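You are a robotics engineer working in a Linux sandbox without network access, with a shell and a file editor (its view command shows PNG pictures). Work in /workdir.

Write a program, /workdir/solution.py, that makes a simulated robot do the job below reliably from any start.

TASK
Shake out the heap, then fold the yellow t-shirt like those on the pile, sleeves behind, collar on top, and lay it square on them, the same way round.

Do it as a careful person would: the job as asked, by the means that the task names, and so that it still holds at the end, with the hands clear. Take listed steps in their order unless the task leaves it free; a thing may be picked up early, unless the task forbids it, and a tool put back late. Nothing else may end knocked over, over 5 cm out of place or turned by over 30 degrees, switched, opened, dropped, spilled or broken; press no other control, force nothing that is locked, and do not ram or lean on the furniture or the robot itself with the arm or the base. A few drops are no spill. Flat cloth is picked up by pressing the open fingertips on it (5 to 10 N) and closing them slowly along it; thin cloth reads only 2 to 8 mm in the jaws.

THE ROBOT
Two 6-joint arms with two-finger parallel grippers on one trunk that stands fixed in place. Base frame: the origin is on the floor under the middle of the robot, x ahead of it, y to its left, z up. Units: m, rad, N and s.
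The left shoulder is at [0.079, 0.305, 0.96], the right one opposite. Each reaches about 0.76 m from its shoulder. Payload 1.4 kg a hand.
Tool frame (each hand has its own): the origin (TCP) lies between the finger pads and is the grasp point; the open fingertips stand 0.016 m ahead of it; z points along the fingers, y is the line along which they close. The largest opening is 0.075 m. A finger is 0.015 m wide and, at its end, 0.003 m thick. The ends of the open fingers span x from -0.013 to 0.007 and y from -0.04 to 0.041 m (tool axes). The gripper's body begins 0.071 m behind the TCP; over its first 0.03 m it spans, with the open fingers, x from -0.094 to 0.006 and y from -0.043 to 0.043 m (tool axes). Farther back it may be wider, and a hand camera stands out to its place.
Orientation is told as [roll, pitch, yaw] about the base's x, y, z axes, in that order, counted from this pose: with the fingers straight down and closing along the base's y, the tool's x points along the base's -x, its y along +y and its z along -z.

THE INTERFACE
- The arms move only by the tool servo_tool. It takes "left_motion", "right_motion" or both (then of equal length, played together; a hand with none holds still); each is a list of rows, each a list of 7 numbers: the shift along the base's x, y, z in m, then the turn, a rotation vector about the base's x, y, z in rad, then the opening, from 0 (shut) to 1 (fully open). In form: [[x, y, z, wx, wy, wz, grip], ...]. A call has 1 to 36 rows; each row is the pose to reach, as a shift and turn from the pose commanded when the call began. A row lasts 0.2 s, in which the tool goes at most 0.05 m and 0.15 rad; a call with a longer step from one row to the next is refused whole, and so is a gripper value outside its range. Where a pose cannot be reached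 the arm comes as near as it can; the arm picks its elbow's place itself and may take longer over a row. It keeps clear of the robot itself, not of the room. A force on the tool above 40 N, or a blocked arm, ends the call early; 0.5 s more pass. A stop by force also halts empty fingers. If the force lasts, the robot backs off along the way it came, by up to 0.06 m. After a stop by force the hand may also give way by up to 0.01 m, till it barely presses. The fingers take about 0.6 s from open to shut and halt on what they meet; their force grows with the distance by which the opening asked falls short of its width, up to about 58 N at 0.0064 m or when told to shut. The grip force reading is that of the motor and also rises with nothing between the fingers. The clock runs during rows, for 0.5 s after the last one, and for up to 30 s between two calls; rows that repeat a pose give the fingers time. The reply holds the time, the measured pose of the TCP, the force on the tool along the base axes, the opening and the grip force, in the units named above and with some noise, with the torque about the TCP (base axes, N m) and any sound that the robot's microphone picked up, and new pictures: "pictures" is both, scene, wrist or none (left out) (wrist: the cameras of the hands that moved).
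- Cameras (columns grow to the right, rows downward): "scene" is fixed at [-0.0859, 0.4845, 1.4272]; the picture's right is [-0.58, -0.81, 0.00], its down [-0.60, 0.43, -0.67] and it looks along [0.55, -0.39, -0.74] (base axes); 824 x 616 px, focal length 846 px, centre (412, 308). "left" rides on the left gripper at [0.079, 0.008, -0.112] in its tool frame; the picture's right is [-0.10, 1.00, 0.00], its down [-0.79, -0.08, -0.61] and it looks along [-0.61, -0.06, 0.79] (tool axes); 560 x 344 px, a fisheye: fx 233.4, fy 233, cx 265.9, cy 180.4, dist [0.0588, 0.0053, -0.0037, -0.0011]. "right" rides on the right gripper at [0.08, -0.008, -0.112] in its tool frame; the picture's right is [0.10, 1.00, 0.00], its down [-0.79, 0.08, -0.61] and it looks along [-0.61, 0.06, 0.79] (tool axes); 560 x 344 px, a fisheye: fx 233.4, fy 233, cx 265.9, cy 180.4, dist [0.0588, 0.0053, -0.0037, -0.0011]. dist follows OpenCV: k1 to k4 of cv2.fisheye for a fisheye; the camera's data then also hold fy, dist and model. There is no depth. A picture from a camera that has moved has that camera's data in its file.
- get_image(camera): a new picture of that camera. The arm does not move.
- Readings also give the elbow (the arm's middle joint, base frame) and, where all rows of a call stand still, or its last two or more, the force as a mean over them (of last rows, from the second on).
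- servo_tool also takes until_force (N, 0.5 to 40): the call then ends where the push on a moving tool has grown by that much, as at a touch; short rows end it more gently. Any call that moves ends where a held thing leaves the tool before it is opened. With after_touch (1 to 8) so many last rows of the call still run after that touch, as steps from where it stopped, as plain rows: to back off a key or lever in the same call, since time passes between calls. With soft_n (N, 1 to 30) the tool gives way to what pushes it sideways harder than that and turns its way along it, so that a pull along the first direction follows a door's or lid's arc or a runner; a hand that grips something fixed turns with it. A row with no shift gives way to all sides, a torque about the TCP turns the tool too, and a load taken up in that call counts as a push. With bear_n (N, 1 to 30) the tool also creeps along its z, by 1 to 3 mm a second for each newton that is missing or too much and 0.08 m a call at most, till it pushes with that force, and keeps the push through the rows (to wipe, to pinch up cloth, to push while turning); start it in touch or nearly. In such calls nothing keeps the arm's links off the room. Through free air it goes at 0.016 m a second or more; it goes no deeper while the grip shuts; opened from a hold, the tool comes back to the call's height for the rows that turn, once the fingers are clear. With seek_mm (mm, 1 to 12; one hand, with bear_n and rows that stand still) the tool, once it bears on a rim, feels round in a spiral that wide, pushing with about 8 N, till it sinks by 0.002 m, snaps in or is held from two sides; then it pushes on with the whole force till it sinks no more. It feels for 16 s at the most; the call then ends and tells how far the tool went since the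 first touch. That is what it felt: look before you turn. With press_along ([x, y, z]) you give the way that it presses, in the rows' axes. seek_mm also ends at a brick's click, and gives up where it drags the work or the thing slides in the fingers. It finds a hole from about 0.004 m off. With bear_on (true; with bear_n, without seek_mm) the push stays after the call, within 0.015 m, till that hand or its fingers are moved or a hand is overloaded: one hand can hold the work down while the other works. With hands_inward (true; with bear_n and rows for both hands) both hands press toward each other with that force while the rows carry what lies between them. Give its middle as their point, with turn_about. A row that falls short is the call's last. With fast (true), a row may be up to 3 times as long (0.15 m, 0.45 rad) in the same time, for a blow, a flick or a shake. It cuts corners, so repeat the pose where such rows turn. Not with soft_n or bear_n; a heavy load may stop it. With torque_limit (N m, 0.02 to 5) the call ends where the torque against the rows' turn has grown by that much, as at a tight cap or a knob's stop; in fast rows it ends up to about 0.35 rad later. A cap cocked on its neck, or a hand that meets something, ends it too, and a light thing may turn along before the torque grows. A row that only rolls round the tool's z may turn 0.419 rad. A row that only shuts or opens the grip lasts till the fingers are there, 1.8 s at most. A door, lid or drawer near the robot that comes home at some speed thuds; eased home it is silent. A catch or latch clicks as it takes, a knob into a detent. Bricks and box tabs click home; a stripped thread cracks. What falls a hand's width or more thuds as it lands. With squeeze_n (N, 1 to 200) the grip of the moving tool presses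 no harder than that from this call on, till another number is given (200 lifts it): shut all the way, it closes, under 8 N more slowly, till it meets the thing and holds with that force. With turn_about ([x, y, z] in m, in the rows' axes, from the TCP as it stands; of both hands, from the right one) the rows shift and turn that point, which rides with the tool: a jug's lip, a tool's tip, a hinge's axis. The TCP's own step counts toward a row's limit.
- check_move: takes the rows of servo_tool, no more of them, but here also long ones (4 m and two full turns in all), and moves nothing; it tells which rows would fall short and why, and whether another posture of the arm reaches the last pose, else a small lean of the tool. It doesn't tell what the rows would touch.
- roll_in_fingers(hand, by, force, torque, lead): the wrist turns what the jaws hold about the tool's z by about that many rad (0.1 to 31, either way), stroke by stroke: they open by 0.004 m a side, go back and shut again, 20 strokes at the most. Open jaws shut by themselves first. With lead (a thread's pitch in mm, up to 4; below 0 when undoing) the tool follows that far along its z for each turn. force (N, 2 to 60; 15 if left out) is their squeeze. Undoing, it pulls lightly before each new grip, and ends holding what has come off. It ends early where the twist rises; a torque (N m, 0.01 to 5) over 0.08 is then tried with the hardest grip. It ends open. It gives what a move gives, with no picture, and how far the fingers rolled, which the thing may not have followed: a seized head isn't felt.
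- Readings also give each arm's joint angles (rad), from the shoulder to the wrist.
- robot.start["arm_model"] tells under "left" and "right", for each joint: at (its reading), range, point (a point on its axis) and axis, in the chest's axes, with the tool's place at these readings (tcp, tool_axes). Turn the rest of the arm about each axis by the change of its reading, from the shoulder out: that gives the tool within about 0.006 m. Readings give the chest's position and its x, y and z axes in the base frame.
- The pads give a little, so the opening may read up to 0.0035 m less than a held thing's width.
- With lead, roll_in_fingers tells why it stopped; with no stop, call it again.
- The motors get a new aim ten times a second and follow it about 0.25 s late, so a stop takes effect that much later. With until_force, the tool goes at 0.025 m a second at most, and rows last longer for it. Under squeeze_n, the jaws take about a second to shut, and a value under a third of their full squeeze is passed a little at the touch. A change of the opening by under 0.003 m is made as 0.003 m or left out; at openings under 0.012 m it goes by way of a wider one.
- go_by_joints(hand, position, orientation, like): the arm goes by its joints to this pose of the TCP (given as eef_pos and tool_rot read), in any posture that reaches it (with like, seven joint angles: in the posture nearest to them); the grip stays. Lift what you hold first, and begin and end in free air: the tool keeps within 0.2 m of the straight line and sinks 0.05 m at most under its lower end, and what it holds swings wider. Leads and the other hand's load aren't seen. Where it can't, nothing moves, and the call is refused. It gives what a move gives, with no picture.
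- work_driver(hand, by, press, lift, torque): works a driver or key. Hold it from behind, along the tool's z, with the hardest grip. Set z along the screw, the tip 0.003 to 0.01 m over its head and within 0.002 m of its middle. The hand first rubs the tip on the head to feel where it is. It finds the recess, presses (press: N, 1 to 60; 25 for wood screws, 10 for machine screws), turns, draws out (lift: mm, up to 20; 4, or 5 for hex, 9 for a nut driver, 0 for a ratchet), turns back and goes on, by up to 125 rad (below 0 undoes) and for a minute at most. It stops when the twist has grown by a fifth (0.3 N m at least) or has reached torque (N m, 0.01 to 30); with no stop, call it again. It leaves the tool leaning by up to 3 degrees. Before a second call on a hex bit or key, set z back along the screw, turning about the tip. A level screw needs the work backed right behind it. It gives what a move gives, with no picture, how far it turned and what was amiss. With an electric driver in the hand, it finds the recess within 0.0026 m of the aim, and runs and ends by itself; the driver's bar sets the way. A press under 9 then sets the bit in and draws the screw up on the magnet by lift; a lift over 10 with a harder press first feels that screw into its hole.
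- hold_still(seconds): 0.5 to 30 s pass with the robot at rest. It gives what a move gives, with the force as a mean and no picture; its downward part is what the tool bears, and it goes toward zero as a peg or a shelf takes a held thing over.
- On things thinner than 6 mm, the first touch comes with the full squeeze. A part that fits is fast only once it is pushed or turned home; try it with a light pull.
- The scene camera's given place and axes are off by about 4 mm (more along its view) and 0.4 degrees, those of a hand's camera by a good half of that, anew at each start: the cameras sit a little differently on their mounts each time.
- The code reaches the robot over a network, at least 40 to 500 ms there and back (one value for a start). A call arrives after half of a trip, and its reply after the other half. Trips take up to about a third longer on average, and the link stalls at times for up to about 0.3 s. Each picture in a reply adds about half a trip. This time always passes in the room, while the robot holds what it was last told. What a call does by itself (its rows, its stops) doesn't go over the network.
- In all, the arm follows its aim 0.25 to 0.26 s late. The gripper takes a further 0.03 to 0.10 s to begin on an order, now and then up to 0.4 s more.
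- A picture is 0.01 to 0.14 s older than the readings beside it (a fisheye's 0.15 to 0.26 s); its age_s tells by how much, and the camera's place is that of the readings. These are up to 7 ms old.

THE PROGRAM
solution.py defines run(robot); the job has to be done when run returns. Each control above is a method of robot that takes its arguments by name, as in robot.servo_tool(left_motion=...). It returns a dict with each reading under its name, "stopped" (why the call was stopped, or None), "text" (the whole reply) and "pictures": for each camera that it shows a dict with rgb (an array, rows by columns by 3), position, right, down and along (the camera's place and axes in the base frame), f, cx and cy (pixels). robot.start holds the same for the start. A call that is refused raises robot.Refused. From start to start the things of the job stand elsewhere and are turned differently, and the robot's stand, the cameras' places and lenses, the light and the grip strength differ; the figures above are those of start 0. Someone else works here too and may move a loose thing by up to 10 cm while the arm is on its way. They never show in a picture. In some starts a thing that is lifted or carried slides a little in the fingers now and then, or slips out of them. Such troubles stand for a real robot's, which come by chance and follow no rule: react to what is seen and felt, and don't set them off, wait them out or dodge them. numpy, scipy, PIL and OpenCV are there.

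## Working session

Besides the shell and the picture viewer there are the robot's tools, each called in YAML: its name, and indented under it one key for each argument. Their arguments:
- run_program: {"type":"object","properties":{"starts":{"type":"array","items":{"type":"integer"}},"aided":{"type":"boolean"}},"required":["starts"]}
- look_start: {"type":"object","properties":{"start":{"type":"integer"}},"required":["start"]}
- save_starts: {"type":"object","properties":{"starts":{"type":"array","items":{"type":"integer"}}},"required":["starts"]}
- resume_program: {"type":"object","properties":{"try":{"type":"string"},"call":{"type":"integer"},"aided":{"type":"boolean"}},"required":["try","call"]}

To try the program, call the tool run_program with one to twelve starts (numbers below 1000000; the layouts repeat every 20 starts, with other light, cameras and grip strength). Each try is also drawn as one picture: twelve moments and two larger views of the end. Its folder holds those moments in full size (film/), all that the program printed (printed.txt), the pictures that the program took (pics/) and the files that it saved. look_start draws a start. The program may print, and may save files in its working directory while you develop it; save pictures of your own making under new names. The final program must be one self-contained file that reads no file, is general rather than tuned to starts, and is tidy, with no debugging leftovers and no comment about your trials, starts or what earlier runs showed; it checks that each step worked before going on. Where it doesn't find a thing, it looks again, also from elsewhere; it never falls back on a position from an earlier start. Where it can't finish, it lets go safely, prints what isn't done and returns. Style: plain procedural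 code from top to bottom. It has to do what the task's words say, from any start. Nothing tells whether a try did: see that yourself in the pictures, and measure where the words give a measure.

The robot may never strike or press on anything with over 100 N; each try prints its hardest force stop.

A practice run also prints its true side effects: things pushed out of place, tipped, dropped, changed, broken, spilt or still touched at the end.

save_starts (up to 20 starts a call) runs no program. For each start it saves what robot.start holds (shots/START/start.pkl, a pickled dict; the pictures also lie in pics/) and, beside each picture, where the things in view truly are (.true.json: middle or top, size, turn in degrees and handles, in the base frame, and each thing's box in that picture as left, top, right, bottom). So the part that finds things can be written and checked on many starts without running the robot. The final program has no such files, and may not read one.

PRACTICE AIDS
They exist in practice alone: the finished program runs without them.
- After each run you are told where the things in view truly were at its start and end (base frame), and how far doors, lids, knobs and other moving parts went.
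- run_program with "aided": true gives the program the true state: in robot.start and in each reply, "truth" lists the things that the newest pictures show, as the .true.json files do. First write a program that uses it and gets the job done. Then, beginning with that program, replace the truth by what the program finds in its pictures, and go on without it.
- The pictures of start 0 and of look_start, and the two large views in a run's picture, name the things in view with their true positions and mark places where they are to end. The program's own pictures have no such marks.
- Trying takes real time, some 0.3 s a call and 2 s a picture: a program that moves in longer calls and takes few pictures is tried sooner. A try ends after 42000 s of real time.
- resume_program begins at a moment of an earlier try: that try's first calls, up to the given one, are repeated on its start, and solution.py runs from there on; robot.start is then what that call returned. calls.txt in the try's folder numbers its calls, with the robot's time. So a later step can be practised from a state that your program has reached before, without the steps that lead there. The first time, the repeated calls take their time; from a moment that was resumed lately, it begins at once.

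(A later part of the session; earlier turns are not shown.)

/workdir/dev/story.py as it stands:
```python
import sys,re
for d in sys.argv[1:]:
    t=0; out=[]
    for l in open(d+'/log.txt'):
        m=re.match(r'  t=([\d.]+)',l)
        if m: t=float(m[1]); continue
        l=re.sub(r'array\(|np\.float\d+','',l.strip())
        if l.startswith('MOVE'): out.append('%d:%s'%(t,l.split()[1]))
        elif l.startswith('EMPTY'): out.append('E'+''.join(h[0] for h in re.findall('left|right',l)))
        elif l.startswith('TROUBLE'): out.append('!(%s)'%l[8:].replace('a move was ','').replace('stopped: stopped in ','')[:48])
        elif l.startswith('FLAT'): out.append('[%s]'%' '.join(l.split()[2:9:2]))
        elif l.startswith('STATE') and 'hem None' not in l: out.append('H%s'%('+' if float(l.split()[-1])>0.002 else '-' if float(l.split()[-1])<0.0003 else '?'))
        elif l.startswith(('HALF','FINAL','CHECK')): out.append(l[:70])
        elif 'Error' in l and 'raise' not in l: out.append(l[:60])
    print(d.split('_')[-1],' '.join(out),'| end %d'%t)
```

run_program:
  starts: [61,82,63,65,67,68,72,73,79,66,71,76]
  aided: true

```text
start 61: the program ran to its end; ended at 708 s after 405 calls; force stops 0; side effects: none; picture: runs/043_start61/film.png
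truly, at the start (base frame, m): yellow t-shirt middle [0.314, 0.372, 0.767], its own corners (two of the hem, then the upper outer ends) [[0.301, 0.428, 0.742], [0.244, 0.367, 0.742], [0.228, 0.327, 0.741], [0.363, 0.45, 0.741]], the middle of its top edge [0.335, 0.27, 0.749], 20% lying open; folded white t-shirt middle [0.046, 0.622, 0.771], turned -60.0 degrees
truly, at the end (base frame, m): yellow t-shirt middle [0.483, 0.22, 0.747], its own corners (two of the hem, then the upper outer ends) [[0.415, 0.469, 0.742], [0.656, 0.395, 0.749], [0.461, 0.094, 0.748], [0.32, 0.164, 0.741]], the middle of its top edge [0.476, 0.041, 0.743], 75% lying open
While shaking out: the fingers got no hold on the shirt
While folding a side: the fingers got no hold on the shirt
While folding a side: the fingers got no hold on the shirt
While folding a side: the fingers got no hold on the shirt
While folding a side: the fingers got no hold on the shirt
While folding a side: the fingers got no hold on the shirt
While folding a side: the fingers got no hold on the shirt
A step failed: a side would not stay folded
A step failed: the shirt would not lie flat
The shirt is not folded and stacked.

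start 82: the program ran to its end; ended at 687 s after 330 calls; force stops 0; side effects: none; picture: runs/043_start82/film.png
truly, at the start (base frame, m): yellow t-shirt middle [0.328, 0.35, 0.767], its own corners (two of the hem, then the upper outer ends) [[0.383, 0.334, 0.742], [0.359, 0.414, 0.742], [0.332, 0.448, 0.741], [0.371, 0.269, 0.741]], the middle of its top edge [0.229, 0.383, 0.749], 20% lying open; folded white t-shirt middle [0.011, 0.572, 0.771], turned -47.0 degrees; folded blue t-shirt middle [0.017, 0.58, 0.75], turned -50.0 degrees
truly, at the end (base frame, m): yellow t-shirt middle [0.488, 0.211, 0.755], its own corners (two of the hem, then the upper outer ends) [[0.57, 0.378, 0.742], [0.584, 0.381, 0.746], [0.337, 0.173, 0.749], [0.535, 0.191, 0.741]], the middle of its top edge [0.486, 0.003, 0.743], 40% lying open
While turning the shirt round: a move was refused: the controller broke the call off; the robot may have moved
While letting go: an arm fell short of its goal
The shirt does not lie neatly on the pile.
A step failed: the shirt would not lie flat
The shirt is not folded and stacked.

start 63: the program ran to its end; ended at 689 s after 347 calls; force stops 2, the hardest at 47 N; side effects: none; picture: runs/043_start63/film.png
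truly, at the start (base frame, m): yellow t-shirt middle [0.314, 0.372, 0.767], its own corners (two of the hem, then the upper outer ends) [[0.3, 0.427, 0.742], [0.244, 0.367, 0.742], [0.228, 0.326, 0.741], [0.362, 0.45, 0.741]], the middle of its top edge [0.336, 0.27, 0.749], 20% lying open; folded white t-shirt middle [0.0, 0.594, 0.771], turned -48.0 degrees; folded blue t-shirt middle [0.007, 0.601, 0.75], turned -51.0 degrees
truly, at the end (base frame, m): yellow t-shirt middle [0.436, 0.282, 0.759], its own corners (two of the hem, then the upper outer ends) [[0.422, 0.349, 0.769], [0.409, 0.399, 0.742], [0.456, 0.358, 0.741], [0.378, 0.108, 0.741]], the middle of its top edge [0.396, 0.334, 0.778], 32% lying open
While shaking out: a move was stopped: stopped in row 5 (left hand): the force on the tool passed its limit at 47 N (the readings are from after the stop); the commanded pose is now the measured one
While shaking out: the shirt slipped out of the fingers
While letting go: an arm fell short of its goal
While letting go: a move was stopped: stopped in row 3 (left hand): the arm was blocked; the commanded pose is now the measured one
While letting go: an arm fell short of its goal
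While shaking out: a move was stopped: stopped in row 6 (left hand): the force on the tool passed its limit at 47 N (the readings are from after the stop); the commanded pose is now the measured one
A step failed: the shirt would not lie flat
The shirt is not folded and stacked.

start 65: the program ran to its end; ended at 806 s after 367 calls; force stops 1, the hardest at 49 N; side effects: none; picture: runs/043_start65/film.png
truly, at the start (base frame, m): yellow t-shirt middle [0.315, 0.372, 0.767], its own corners (two of the hem, then the upper outer ends) [[0.305, 0.428, 0.742], [0.244, 0.371, 0.742], [0.226, 0.332, 0.741], [0.368, 0.447, 0.741]], the middle of its top edge [0.33, 0.269, 0.749], 21% lying open
truly, at the end (base frame, m): yellow t-shirt middle [-0.032, 0.643, 0.796], its own corners (two of the hem, then the upper outer ends) [[0.002, 0.715, 0.787], [0.109, 0.678, 0.804], [0.002, 0.656, 0.793], [0.014, 0.653, 0.787]], the middle of its top edge [0.027, 0.715, 0.806], 25% lying open
While shaking out: a move was stopped: stopped in row 6 (left hand): the force on the tool passed its limit at 49 N (the readings are from after the stop); the commanded pose is now the measured one
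While shaking out: a move was stopped: stopped in row 13 (right hand): the held thing left the tool; the commanded pose is now the measured one
The shirt does not lie neatly on the pile.

start 67: the program ran to its end; ended at 852 s after 432 calls; force stops 0; side effects: none; picture: runs/043_start67/film.png
truly, at the start (base frame, m): yellow t-shirt middle [0.326, 0.366, 0.767], its own corners (two of the hem, then the upper outer ends) [[0.362, 0.411, 0.742], [0.279, 0.419, 0.742], [0.237, 0.408, 0.741], [0.417, 0.376, 0.741]], the middle of its top edge [0.258, 0.288, 0.749], 20% lying open; folded white t-shirt middle [0.07, 0.641, 0.771], turned -58.0 degrees; folded blue t-shirt middle [0.078, 0.647, 0.75], turned -60.0 degrees
truly, at the end (base frame, m): yellow t-shirt middle [0.052, 0.653, 0.797], its own corners (two of the hem, then the upper outer ends) [[0.1, 0.708, 0.791], [0.148, 0.653, 0.789], [0.08, 0.694, 0.818], [0.078, 0.669, 0.791]], the middle of its top edge [0.135, 0.718, 0.783], 28% lying open
While shaking out: an arm fell short of its goal

start 68: the simulator could not run this start; take another

start 72: the program ran to its end; ended at 688 s after 326 calls; force stops 1, the hardest at 46 N; side effects: none; picture: runs/043_start72/film.png
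truly, at the start (base frame, m): yellow t-shirt middle [0.313, 0.342, 0.767], its own corners (two of the hem, then the upper outer ends) [[0.319, 0.285, 0.742], [0.383, 0.338, 0.742], [0.405, 0.375, 0.741], [0.254, 0.272, 0.741]], the middle of its top edge [0.306, 0.446, 0.749], 20% lying open; folded white t-shirt middle [-0.026, 0.585, 0.771], turned -51.0 degrees; folded blue t-shirt middle [-0.018, 0.591, 0.75], turned -53.0 degrees
truly, at the end (base frame, m): yellow t-shirt middle [0.483, 0.222, 0.745], its own corners (two of the hem, then the upper outer ends) [[0.214, 0.146, 0.749], [0.329, 0.442, 0.749], [0.645, 0.317, 0.741], [0.524, 0.037, 0.741]], the middle of its top edge [0.67, 0.16, 0.742], 93% lying open; folded white t-shirt middle [-0.026, 0.585, 0.771], turned -51.0 degrees; folded blue t-shirt middle [-0.018, 0.591, 0.75], turned -53.0 degrees
While shaking out: an arm fell short of its goal
While shaking out: a move was stopped: stopped in row 7 (right hand): the arm was blocked; the commanded pose is now the measured one
While letting go: a move was stopped: stopped in row 6 (right hand): the arm was blocked (forearm on something outside); the commanded pose is now the measured one
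While shaking out: an arm fell short of its goal
While letting go: an arm fell short of its goal
While letting go: an arm fell short of its goal
While letting go: an arm fell short of its goal
While shaking out: a move was stopped: stopped in row 6 (left hand): the force on the tool passed its limit at 46 N (the readings are from after the stop); the commanded pose is now the measured one
A step failed: the shirt would not lie flat
The shirt is not folded and stacked.

start 73: the program ran to its end; ended at 437 s after 203 calls; force stops 0; side effects: none; picture: runs/043_start73/film.png
truly, at the start (base frame, m): yellow t-shirt middle [0.317, 0.342, 0.767], its own corners (two of the hem, then the upper outer ends) [[0.339, 0.289, 0.742], [0.386, 0.358, 0.742], [0.396, 0.4, 0.741], [0.281, 0.258, 0.741]], the middle of its top edge [0.281, 0.44, 0.749], 20% lying open; folded white t-shirt middle [0.04, 0.641, 0.771], turned -53.0 degrees
truly, at the end (base frame, m): yellow t-shirt middle [0.007, 0.659, 0.796], its own corners (two of the hem, then the upper outer ends) [[-0.016, 0.758, 0.742], [0.097, 0.688, 0.79], [0.019, 0.672, 0.808], [0.016, 0.688, 0.785]], the middle of its top edge [0.097, 0.743, 0.783], 26% lying open
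The shirt does not lie neatly on the pile.

start 79: the program ran to its end; ended at 774 s after 404 calls; force stops 0; side effects: none; picture: runs/043_start79/film.png
truly, at the start (base frame, m): yellow t-shirt middle [0.301, 0.362, 0.767], its own corners (two of the hem, then the upper outer ends) [[0.244, 0.369, 0.742], [0.281, 0.294, 0.742], [0.313, 0.265, 0.741], [0.244, 0.434, 0.741]], the middle of its top edge [0.404, 0.346, 0.749], 20% lying open; folded white t-shirt middle [0.042, 0.565, 0.771], turned -75.0 degrees; folded blue t-shirt middle [0.046, 0.573, 0.75], turned -78.0 degrees
truly, at the end (base frame, m): yellow t-shirt middle [0.009, 0.584, 0.797], its own corners (two of the hem, then the upper outer ends) [[0.031, 0.622, 0.783], [0.067, 0.585, 0.788], [0.075, 0.626, 0.799], [0.058, 0.601, 0.791]], the middle of its top edge [0.11, 0.644, 0.783], 27% lying open
The shirt does not lie neatly on the pile.
The shirt does not lie neatly on the pile.

start 66: the program ran to its end; ended at 450 s after 195 calls; force stops 0; side effects: none; picture: runs/043_start66/film.png
truly, at the start (base frame, m): yellow t-shirt middle [0.318, 0.343, 0.767], its own corners (two of the hem, then the upper outer ends) [[0.342, 0.291, 0.742], [0.386, 0.361, 0.742], [0.394, 0.404, 0.741], [0.285, 0.257, 0.741]], the middle of its top edge [0.278, 0.439, 0.749], 20% lying open; folded white t-shirt middle [0.026, 0.636, 0.771], turned -26.0 degrees; folded blue t-shirt middle [0.026, 0.649, 0.75], turned -28.0 degrees
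truly, at the end (base frame, m): yellow t-shirt middle [0.007, 0.617, 0.794], its own corners (two of the hem, then the upper outer ends) [[-0.013, 0.671, 0.789], [0.057, 0.652, 0.783], [0.043, 0.689, 0.788], [0.027, 0.655, 0.793]], the middle of its top edge [0.037, 0.747, 0.783], 33% lying open
The shirt does not lie neatly on the pile.

start 71: the simulator could not run this start; take another

start 76: the simulator could not run this start; take another
```

```bash
cd /workdir; ls; ls runs | tail -30; wc -l dev/m*.py solution.py
```

```text
__pycache__
dev
pics
runs
shots
solution.py
start0
view
036_start40
037_start40
038_start40
039_start40
040_start40
041_start40
042_start44
042_start45
042_start47
042_start49
042_start50
042_start52
042_start54
042_start55
042_start57
042_start58
042_start59
042_start62
043_start61
043_start63
043_start65
043_start66
043_start67
043_start68
043_start71
043_start72
043_start73
043_start76
043_start79
043_start82
   384 dev/m1.py
   274 dev/m2.py
   176 dev/m3.py
   517 dev/m4.py
    19 dev/mont.py
   148 dev/motion.py
  1370 solution.py
  2888 total
```

```bash
cd /workdir; python3 dev/story.py runs/043_start* 2>&1 | cut -c1-260 | head -150
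```

```text
start61 3:tip 29:tip H- 53:hem El H- [0.969 0.00 0.374 0.07] 89:hem H- [0.979 0.00 0.423 0.23] 116:tip 143:pair 166:pair El El El !(the fingers got no hold on the shirt) 191:tip 219:tip 245:pair H- 267:pair H- 291:hem Er Er H+ 325:change H- 358:hem H- [0.983 1
start63 3:tip 28:tip 53:pair 76:pair 101:pair !(row 5 (left hand): the force on the tool passed ) 117:tip 143:tip 169:pair H- 192:hem H- [0.909 1.00 0.357 0.00] 220:shoulders El 250:tip 279:tip 307:tip 333:pair 358:pair H- 381:hem El !(the shirt slipped out of
start65 3:tip 39:tip El El 83:pair 110:pair 137:pair !(row 6 (left hand): the force on the tool passed ) 152:tip 181:tip 211:pair 239:pair H? 268:pair 296:pair !(row 13 (right hand): the held thing left the too) 321:tip 354:tip 385:pair El El H+ 426:change H- 
start66 4:tip 34:tip 63:pair H- 91:hem H- [0.999 1.00 0.380 0.06] 125:hem H- [0.997 1.00 0.383 0.00] 156:shoulders H- 186:hem H- [1.000 1.00 0.395 0.15] 216:hem H- [1.000 1.00 0.405 0.09] 250:corner 271:sleeve 292:corner 314:sleeve 334:half HALF [0.213 0.22 ] 
start67 3:tip 31:tip 56:pair 81:pair H- 109:hem H+ 135:change El H- 181:hem H- [0.997 0.68 0.394 0.20] 212:hem H- [0.996 0.19 0.406 0.12] 240:hem H- [0.994 0.05 0.408 0.11] 268:hem H- [0.920 0.00 0.393 0.00] 298:tip El 336:pair H- 363:hem H- [0.854 1.00 0.323 
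start68 3:tip 29:tip 54:pair Er H? 83:hem H+ 112:change H- 145:hem Elr H- [0.989 0.96 0.407 0.00] 179:shoulders El H- 209:hem Er H- [0.990 0.98 0.410 0.00] 238:hem H- [1.000 1.00 0.406 0.00] 264:hem H- [1.000 1.00 0.400 0.00] 287:tip 312:pair 336:pair Er 365:t
start71 3:tip 31:tip 59:pair 89:pair H- 115:hem H- [1.000 1.00 0.425 0.34] 141:corner 159:sleeve 177:tuck 195:corner 213:sleeve 231:half El HALF [0.192 0.222] [-0.093  0.178] [0.099 0.4  ] 255:flip CHECK [0.088 0.088 0.106 0.106] [0.097 0.098 0.114 0.11 ] 275:
start72 4:tip 35:tip 65:pair El El 106:pair H- 138:pair Er 182:pair !(an arm fell short of its goal) 207:tip 242:tip El 279:pair 312:pair !(row 7 (right hand): the arm was blocked; the com) H- 344:hem H+ 371:change H- 409:hem !(an arm fell short of its goal) H
start73 3:tip 38:tip El 76:pair Elr El 120:pair Er H- 161:hem H- [1.000 1.00 0.421 0.47] 188:corner 209:sleeve El 236:tuck 256:tuck El 283:corner 302:sleeve 322:half HALF [0.192 0.218] [-0.096  0.171] [0.096 0.389] 341:flip CHECK [0.091 0.094 0.116 0.116] [0.1
start76 3:tip 30:tip 55:pair H? 81:hem H+ 108:change H- 142:hem H- [1.000 0.99 0.427 0.21] 174:corner 193:sleeve 210:corner El El 238:sleeve 257:half HALF [0.188 0.244] [-0.095  0.194] [0.094 0.438] 275:flip CHECK [0.08  0.089 0.108 0.114] [0.089 0.095 0.12  0
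start79 4:tip 35:tip 62:pair 88:pair H- 115:hem H- [1.000 1.00 0.399 0.23] 141:corner 159:sleeve El 182:corner 202:sleeve 219:half HALF [0.172 0.226] [-0.088  0.141] [0.084 0.367] 237:flip CHECK [0.084 0.088 0.113 0.114] [0.094 0.091 0.12  0.119] 255:tow CHECK
start82 3:tip 31:tip 58:pair H- 86:hem H- [0.966 0.58 0.356 0.34] 119:hem H- [0.969 0.77 0.358 0.00] 154:shoulders H- 181:hem H- [1.000 1.00 0.417 0.22] 206:corner 224:sleeve 244:corner 263:sleeve 282:half HALF [0.182 0.215] [-0.092  0.152] [0.09  0.367] 302:f
```

```bash
cd /workdir; cat dev/m1.py
```

```text
"""Shakes out the yellow t-shirt, folds it and lays it on the pile.

The shirt is lifted, shaken and laid out until it lies flat on its front. Both sides are folded
onto its back and the hem onto the shoulders. It is then turned over, turned round and lifted
onto the pile.
"""
import itertools
import math
import pickle  #DEV
import time  #DEV

import cv2
import numpy as np
from scipy.ndimage import gaussian_filter1d, maximum_filter1d
from scipy.optimize import least_squares
from scipy.spatial.transform import Rotation
np.set_printoptions(precision=3, suppress=True, linewidth=200)  #DEV

# The robot
HANDS = ("left", "right")
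BASE = {"left": np.array([0.06, 0.3, 0.96]), "right": np.array([0.06, -0.3, 0.96])}
LOW = np.array([-2.5, -1.5, 0.06, -1.51, -1.5, -2.03])
HIGH = np.array([2.5, 2.03, 3.03, 1.51, 1.5, 2.03])
UP = np.array([0.0, 0.0, 1.0])
DOWN = np.diag([-1.0, 1.0, -1.0])
TOOL = np.array([0.044, 0.0, 0.1663])
WIDEST = 0.075
BEAM = (np.array([-0.166, -0.435, 0.8]), np.array([0.166, 0.435, 0.86]))
SHELL = np.array([[x, side * y, z, radius] for side in (1, -1) for x, y, z, radius in (
    (0.005, 0.02, 0.01, 0.002), (0.004, 0.03, -0.043, 0.005), (-0.039, 0.018, -0.034, 0.015), (0.091, 0, -0.119, 0.01),
    (-0.004, 0.035, -0.065, 0.01), (-0.076, 0.025, -0.067, 0.023), (-0.049, 0, -0.144, 0.026))])
TIPS = np.array([[0.007, 0, 0.016], [-0.013, 0, 0.016]])
HULL = np.array([[x, y, -0.071] for x in (-0.094, 0.006) for y in (-0.055, 0, 0.055)]
                + [[x, y, -0.035] for x in (-0.045, 0.007) for y in (-0.05, 0, 0.05)]
                + [[x, y, z] for x in (0.062, 0.1) for y in (-0.022, 0.022) for z in (-0.095, -0.13)])
FINGER = np.array([[0.008, -0.001, 0.018], [0.008, 0.005, 0.018], [-0.014, -0.001, 0.018], [-0.014, 0.005, 0.018],
                   [0.008, -0.001, -0.065], [0.008, 0.03, -0.045], [0.008, 0.03, -0.065], [-0.07, -0.001, -0.05],
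                   [-0.07, 0.03, -0.05]])
PALM = np.array([[x, y, z] for x in (0.008, -0.02, -0.09) for y in (-0.046, 0.046) for z in (-0.06, -0.085)])
LOOKOUT = np.array([-0.12, -0.04, 1.02, 1.38, -0.07, -1.88])
CLOSING = ((0.5, 0.25), (0.75, 0.5), (0.9, 0.75), (1, 1), (1, 1))
LEANS = sorted(itertools.product(np.arange(-2, 2, 0.08), repeat=2), key=np.linalg.norm)[:1400]

# The table and the shirts
TABLE_Z = 0.74
WALL = (np.array([0.7071, -0.7071]), 0.575)
PILE_Z = 0.782
SHIRT_WIDTH, SHIRT_LENGTH = 0.31, 0.425
FOLDED_WIDTH, FOLDED_LENGTH = 0.189, 0.229
PILE_EDGES = np.array([0.0925, 0.0925, 0.115, 0.108])
PRINT_OFFSET = 0.035
HEM_PLACE, TIPS_PLACE = np.array([0.276, 0.296]), np.array([0.6, 0.21])
RUNWAY = (np.array([0.245, 0.25]), np.array([0.946, -0.324]))
LAUNCH = (np.array([0.35, 0.46]), np.array([1.0, 0.0]))
BLADE_LEAN, BLADE_OFFSET = 0.56, 0.028

# The map of the table as seen from above
CELL = 0.002
CORNER = np.array([-0.25, -0.25])
GRID = np.stack(np.meshgrid(np.arange(-0.25, 0.95, CELL), np.arange(-0.25, 1.1, CELL)), -1)

TIME_LIMIT = 680

S = {}


class Trouble(Exception):
    """A step did not work."""


def log(*a):  #DEV
    with open("log.txt", "a") as f:  #DEV
        print(*a, file=f)  #DEV
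#DEV
#DEV
# ---------------------------------------------------------------- geometry

def rot(v):
    return cv2.Rodrigues(np.asarray(v, float))[0]


def rotvec(R):
    return Rotation.from_matrix(R).as_rotvec()


def norm(v):
    return np.linalg.norm(v, axis=-1)


def unit(v):
    return np.asarray(v, float) / (norm(v) + 1e-12)


def wrap(a):
    return (a + np.pi) % (2 * np.pi) - np.pi


def at(xy, z):
    return np.array([xy[0], xy[1], z])


def heading(a):
    return np.stack([np.cos(a), np.sin(a)], -1)


def bearing(v):
    return math.atan2(v[1], v[0])


def left_of(v):
    return np.stack([-v[..., 1], v[..., 0]], -1)


def local(points, frame):
    """A frame is an origin and a direction; gives how far the points lie to its left and along it."""
    return (points - frame[0]) @ np.array([left_of(frame[1]), frame[1]]).T


def world(points, frame):
    return frame[0] + np.asarray(points) @ np.array([left_of(frame[1]), frame[1]])


def off_pile(points, pile):
    """How far the points lie outside of the pile's edges."""
    return norm(np.maximum(np.abs(local(points, pile)) - [FOLDED_WIDTH / 2, FOLDED_LENGTH / 2], 0))


def ground(xy):
    return PILE_Z + 0.012 if S["pile"] and off_pile(xy, S["pile"]) < 0.01 else TABLE_Z


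# ---------------------------------------------------------------- the arms

def forward(hand, q):
    out = at(heading(q[0]), 0)
    a = q[1] + q[2] + q[3]
    upper, fore, last, across = (math.sin(b) * out + math.cos(b) * UP
                                 for b in (q[1], q[1] + q[2] - 0.24, a, a + np.pi / 2))
    wrist = BASE[hand] + 0.02 * out + 0.264 * upper + 0.2522 * fore + 0.074 * last
    R = np.column_stack([across, np.cross(UP, out), last]) @ rot([-q[4], 0, 0]) @ rot([0, 0, q[5]])
    return wrist + R @ TOOL, R


def inverse(hand, p, R):
    """The joint angles for a pose, whatever their ranges."""
    w = p - R @ TOOL - BASE[hand]
    az = bearing(w)
    out, side = at(heading(az), 0), at(heading(az + np.pi / 2), 0)
    a = math.atan2(R[:, 2] @ out, R[2, 2])
    if a < -0.6:
        a += 2 * np.pi
    across = math.cos(a) * out - math.sin(a) * UP
    r, h = w @ out - 0.02 - 0.074 * math.sin(a), w[2] - 0.074 * math.cos(a)
    c = min(1, max(-1, (r * r + h * h - 0.264 ** 2 - 0.2522 ** 2) / (2 * 0.264 * 0.2522)))
    bend = math.acos(c)
    first = math.atan2(r, h) - math.atan2(0.2522 * math.sin(bend), 0.264 + 0.2522 * c)
    return np.array([az, first, bend + 0.24, a - first - bend - 0.24, math.asin(min(1, max(-1, R[:, 2] @ side))),
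                     math.atan2(-(across @ R[:, 1]), across @ R[:, 0])])


def azimuth(hand, p):
    return bearing(p[:2] - BASE[hand][:2])


def posed(yaw, lean):
    """The tool turned by yaw, its fingers leaning toward the level vector lean by its length."""
    return rot([lean[1], -lean[0], 0]) @ rot(yaw * UP) @ DOWN


def split(R):
    """The yaw and the lean of an orientation."""
    lean = unit(R[:2, 2]) * math.acos(np.clip(-R[2, 2], -1, 1))
    return bearing((rot([-lean[1], lean[0], 0]) @ R @ DOWN)[:, 0]), lean


def room(p, R):
    """How far the gripper stays from the beam, the shoulders and the wall."""
    x, y, z = balls = (p + SHELL[:, :3] @ R.T).T
    to_beam = norm(np.maximum(np.maximum(BEAM[0] - balls.T, balls.T - BEAM[1]), 0))
    to_shoulder = norm(np.column_stack([x, np.abs(y), np.maximum(z - 0.02, 0.96)]) - BASE["left"]) - 0.065
    return (np.min([to_beam, to_shoulder, WALL[1] - WALL[0] @ [x, y]], 0) - SHELL[:, 3]).min()


def allowed(hand, p, R, floor=TABLE_Z, slack=0.0):
    """Whether the arm reaches the pose with the gripper clear of the table, the wall and the robot."""
    q = inverse(hand, p, R)
    return (q[2] > 0.55 + 14 * slack and np.all(q > LOW + slack) and np.all(q < HIGH - slack)
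            and p[2] + (HULL @ R[2]).min() > floor + 0.012 and room(p, R) > 0.008 + 0.4 * slack)


def clearance(poses):
    """About how much room is left between the two arms."""
    parts = []
    for hand, (p, R) in poses.items():
        q = inverse(hand, p, R)
        elbow = BASE[hand] + at((0.02 + 0.264 * math.sin(q[1])) * heading(q[0]), 0.264 * math.cos(q[1]))
        joints = [BASE[hand], elbow, p - R @ TOOL, p + R @ [-0.044, 0, -0.09]]
        links = np.vstack([np.linspace(a, b, 10) for a, b in zip(joints, joints[1:])])
        parts.append((np.vstack([links, p + HULL @ R.T]), np.r_[[0.035] * len(links), [0] * len(HULL)]))
    (a, thick_a), (b, thick_b) = parts
    return (norm(a[:, None] - b) - thick_a[:, None] - thick_b).min()


def pose_at(hand, p, yaw, lean=(0, 0), slack=0.01):
    """A pose at p, or else just above it, with the yaw and the lean nearest to those wished."""
    az = azimuth(hand, p)
    yaw = az + np.clip(wrap(yaw - az), -1.8, 1.8)
    for rise in np.arange(0, 0.1, 0.015):
        for extra in LEANS:
            R = posed(yaw, np.add(lean, extra))
            if allowed(hand, p + rise * UP, R, slack=slack):
                return p + rise * UP, R
    raise Trouble("a place is out of reach")


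def turned_yaw(hand, p, turn):
    """The yaw at p for a hand that turns by so much on its way there, as far as its wrist allows."""
    here, R = measured(hand)
    roll = wrap(split(R)[0] - azimuth(hand, here)) + turn + azimuth(hand, here) - azimuth(hand, p)
    return azimuth(hand, p) + np.clip(roll, -1.8, 1.8)


def lifted(hand, pose, rise):
    return pose_at(hand, pose[0] + rise * UP, *split(pose[1]))


def stance(hand, edge, way, bite, lean=(0, 0), roll=0.0, dip=0.09):
    """How to stand on the cloth with one fingertip bite inside its edge and the other one outside; or None.

    Gives place, orientation, closing direction and opening. The outer finger dips a little lower, so that
    it scoops the cloth toward the inner one. Where the edge is too far away the bite goes deeper.
    """
    best = None
    for depth in bite + np.array([0, 0.012, 0.025, 0.04]):
        spot, opening = edge + depth * way, min(depth + 0.018, WIDEST)
        az = azimuth(hand, spot)
        for off, flip in itertools.product(sorted(np.arange(-1.4, 1.41, 0.1), key=abs), (0, np.pi)):
            axis = heading(bearing(way) + off)
            yaw = az + wrap(bearing(axis) + np.pi / 2 + flip - az)
            wish = heading(yaw) @ lean
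            for tilt in sorted(np.arange(-0.77, 0.78, 0.07), key=lambda t: abs(t - wish)):
                cost = (abs(off) + 0.6 * abs(tilt - wish) + 3 * max(abs(tilt) - 0.57, 0) + 0.15 * abs(yaw - az - roll)
                        + 25 * (depth - bite) + 600 * (depth - bite) ** 2)
                if best and cost >= best[0]:
                    continue
                R = rot(dip * np.cross(at(axis, 0), UP)) @ posed(yaw, tilt * heading(yaw))
                tips = TIPS @ R.T
                lowest = np.average(tips, 0, np.exp(-(tips[:, 2] - tips[:, 2].min()) / 0.004))
                p = at(spot - opening / 2 * axis - lowest[:2], ground(spot) - tips[:, 2].min())
                if (allowed(hand, p, R, slack=0.02) and allowed(hand, p + 0.04 * UP, R)
                        and allowed(hand, p + at(opening / 2 * axis, -0.015), R, floor=0, slack=0.01)):
                    best = (cost, p, R, axis, opening)
                    break
    return best and best[1:]


def measured(hand):
    reply = S["reply"]
    return np.array(reply[hand + "_eef_pos"]), Rotation.from_euler("xyz", reply[hand + "_tool_rot"]).as_matrix() @ DOWN


def fingertips(hand):
    p, R = measured(hand)
    return p + 0.016 * R[:, 2]


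def holds(hand, least=0.0005):
    return S["grip"][hand] == 0 and least < S["reply"][hand + "_opening"] < 0.035


def play(paths, rest=0, pressing=False, **options):
    """paths: hand -> rows of place, orientation and grip. So many rows of rest follow.

    A move counts from where the hand stands, or from its last command if it is pressing on something.
    """
    count = max(map(len, paths.values())) + rest
    paths = {h: [(*S["origin"][h], None)] + rows + rows[-1:] * (count - len(rows)) for h, rows in paths.items()}
    for i in range(0, count, 36):
        motions, goals = {}, {h: rows[i:i + 37][-1] for h, rows in paths.items()}
        for h, rows in paths.items():
            p0, R0, _ = rows[i]
            motions[h + "_motion"] = [[*map(float, p - p0), *map(float, rotvec(R @ R0.T)), float(g)]
                                      for p, R, g in rows[i + 1:i + 37]]
        t0 = time.time()  #DEV
        try:
            S["reply"] = S["robot"].servo_tool(**motions, **options)
        except S["robot"].Refused as refusal:
            raise Trouble(f"a move was refused: {refusal}")
        for h, (p, R, g) in goals.items():  #DEV
            r, m = S["reply"], measured(h)  #DEV
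            log("  t=%.1f (%.0fs)" % (r["t"], time.time() - t0), h, "to", p, "y%.1f" % split(R)[0], np.round(split(R)[1], 1), "err", m[0] - p, rotvec(m[1] @ R.T), "F", r[h + "_force"], "open", r[h + "_opening"], r["stopped"] or "", [v for k, v in r.items() if k.startswith(h + " hand")] or "", r.get("sound", ""))  #DEV
        for h, (p, R, grip) in goals.items():
            S["grip"][h], S["origin"][h] = grip, measured(h)
        if S["reply"]["stopped"]:
            raise Trouble(f"a move was stopped: {S['reply']['stopped']}")
        if any(norm(measured(h)[0] - p) > 0.045 or norm(rotvec(measured(h)[1] @ R.T)) > 0.3 for h, (p, R, _) in goals.items()):
            raise Trouble("an arm fell short of its goal")
        if pressing:
            S["origin"].update({h: goal[:2] for h, goal in goals.items()})


def line(a, b, grip, step=0.04, least=1):
    turn = rotvec(b[1] @ a[1].T)
    n = max(least, math.ceil(norm(b[0] - a[0]) / step), math.ceil(norm(turn) / 0.13))
    return [(a[0] + (b[0] - a[0]) * k / n, rot(turn * k / n) @ a[1], grip) for k in range(1, n + 1)]


def into_rows(paths, grip, step):
    """Cuts finely drawn paths of equal length into the rows of a move."""
    costs = [[max(norm(b[0] - a[0]) / step, norm(rotvec(b[1] @ a[1].T)) / 0.14, 1e-6) for a, b in zip(path, path[1:])]
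             for path in paths.values()]
    clock = np.concatenate([[0], np.cumsum(np.max(costs, 0))])
    marks = np.interp(np.linspace(0, clock[-1], math.ceil(clock[-1]) + 1)[1:], clock, np.arange(len(clock)))
    rows = {h: [] for h in paths}
    for (h, path), mark in itertools.product(paths.items(), marks):
        i = min(int(mark), len(path) - 2)
        (p, R), (p1, R1) = path[i:i + 2]
        rows[h].append((p + (p1 - p) * (mark - i), rot(rotvec(R1 @ R.T) * (mark - i)) @ R, grip))
    return rows


def swing(hand, goal, grip):
    """Rows that take an empty hand to the goal by its joints, by a higher way if it would come near the beam."""
    ends = [S["origin"][hand], goal]
    for rise in (0, 0.06, 0.12):
        keys = [ends[0], *(lifted(hand, pose, rise) for pose in ends if rise and pose[0][2] < 0.9), goal]
        joints = [inverse(hand, *pose) for pose in keys]
        path = [forward(hand, q) for a, b in zip(joints, joints[1:]) for q in np.linspace(a, b, 25)[1:]][:-1]
        if min(room(*pose) for pose in path) > min(0.005, *(room(*pose) - 0.003 for pose in ends)):
            break
    return into_rows({hand: [ends[0]] + path + [goal]}, grip, 0.047)[hand]


def in_turns(rows):
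    """Holds one of two arms back for a while, if they would come too near each other on their ways."""
    def least(paths):
        return min(clearance({h: path[min(i, len(path) - 1)][:2] for h, path in paths.items()})
                   for i in range(max(map(len, paths.values()))))

    if len(rows) < 2:
        return rows
    options = [{**rows, h: [(*S["origin"][h], S["grip"][h])] * wait + rows[h]}
               for h, wait in (("right", 0), ("right", 8), ("left", 8), ("right", 16))]
    return max(options, key=lambda paths: round(min(least(paths), 0.07), 2))


def carry_path(hand, points, R_end, counts):
    """Poses through the points that lean outward as far as the arm needs."""
    p0, R0 = S["origin"][hand]
    (yaw0, lean0), (yaw1, lean1) = split(R0), split(R_end)
    yaw0 = azimuth(hand, p0) + wrap(yaw0 - azimuth(hand, p0))
    yaw1 = azimuth(hand, points[-1]) + wrap(yaw1 - azimuth(hand, points[-1]))
    legs = [np.linspace(a, b, n + 1)[1:] for a, b, n in zip([p0] + points, points, counts)]
    places = np.vstack([p0] + legs)
    outward = np.array([azimuth(hand, p) for p in places])
    yaws = np.clip(np.linspace(yaw0, yaw1, len(places)), outward - 1.9, outward + 1.9)
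    leans = np.linspace(lean0, lean1, len(places))
    needs = [0]
    for p, yaw, lean, out in zip(places[1:], yaws[1:], leans[1:], heading(outward[1:])):
        fitting = (e + 0.03 * (e > 0) for e in np.arange(0, 2.1, 0.04) if allowed(hand, p, posed(yaw, lean + e * out)))
        needs.append(next(fitting, needs[-1]))
    gone = np.concatenate([[0], np.cumsum(norm(np.diff(places, axis=0)))])
    path = [(p0, R0)]
    for p, yaw, lean, out, need, s in list(zip(places, yaws, leans, heading(outward), needs, gone))[1:]:
        early = min(np.max(needs - 3 * np.abs(gone - s)), 6 * s, 6 * (gone[-1] - s))
        R = posed(yaw, lean + max(early, need) * out)
        path.append((p, R if allowed(hand, p, R) else posed(yaw, lean + need * out)))
    return path


def move_held(rows, **options):
    play(rows, **options)
    if not all(map(holds, rows)):
        raise Trouble("the shirt slipped out of the fingers")


def carry(plans, step=0.047):
    """plans: hand -> (places on the way, last pose). The hands pass their places together."""
    points = {h: [*via, end[0]] for h, (via, end) in plans.items()}
    legs = np.max([norm(np.diff([S["origin"][h][0]] + points[h], axis=0)) for h in plans], 0)
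    counts = np.maximum(np.ceil(legs / 0.012).astype(int), 2)
    move_held(into_rows({h: carry_path(h, points[h], end[1], counts) for h, (_, end) in plans.items()}, 0, step))
```

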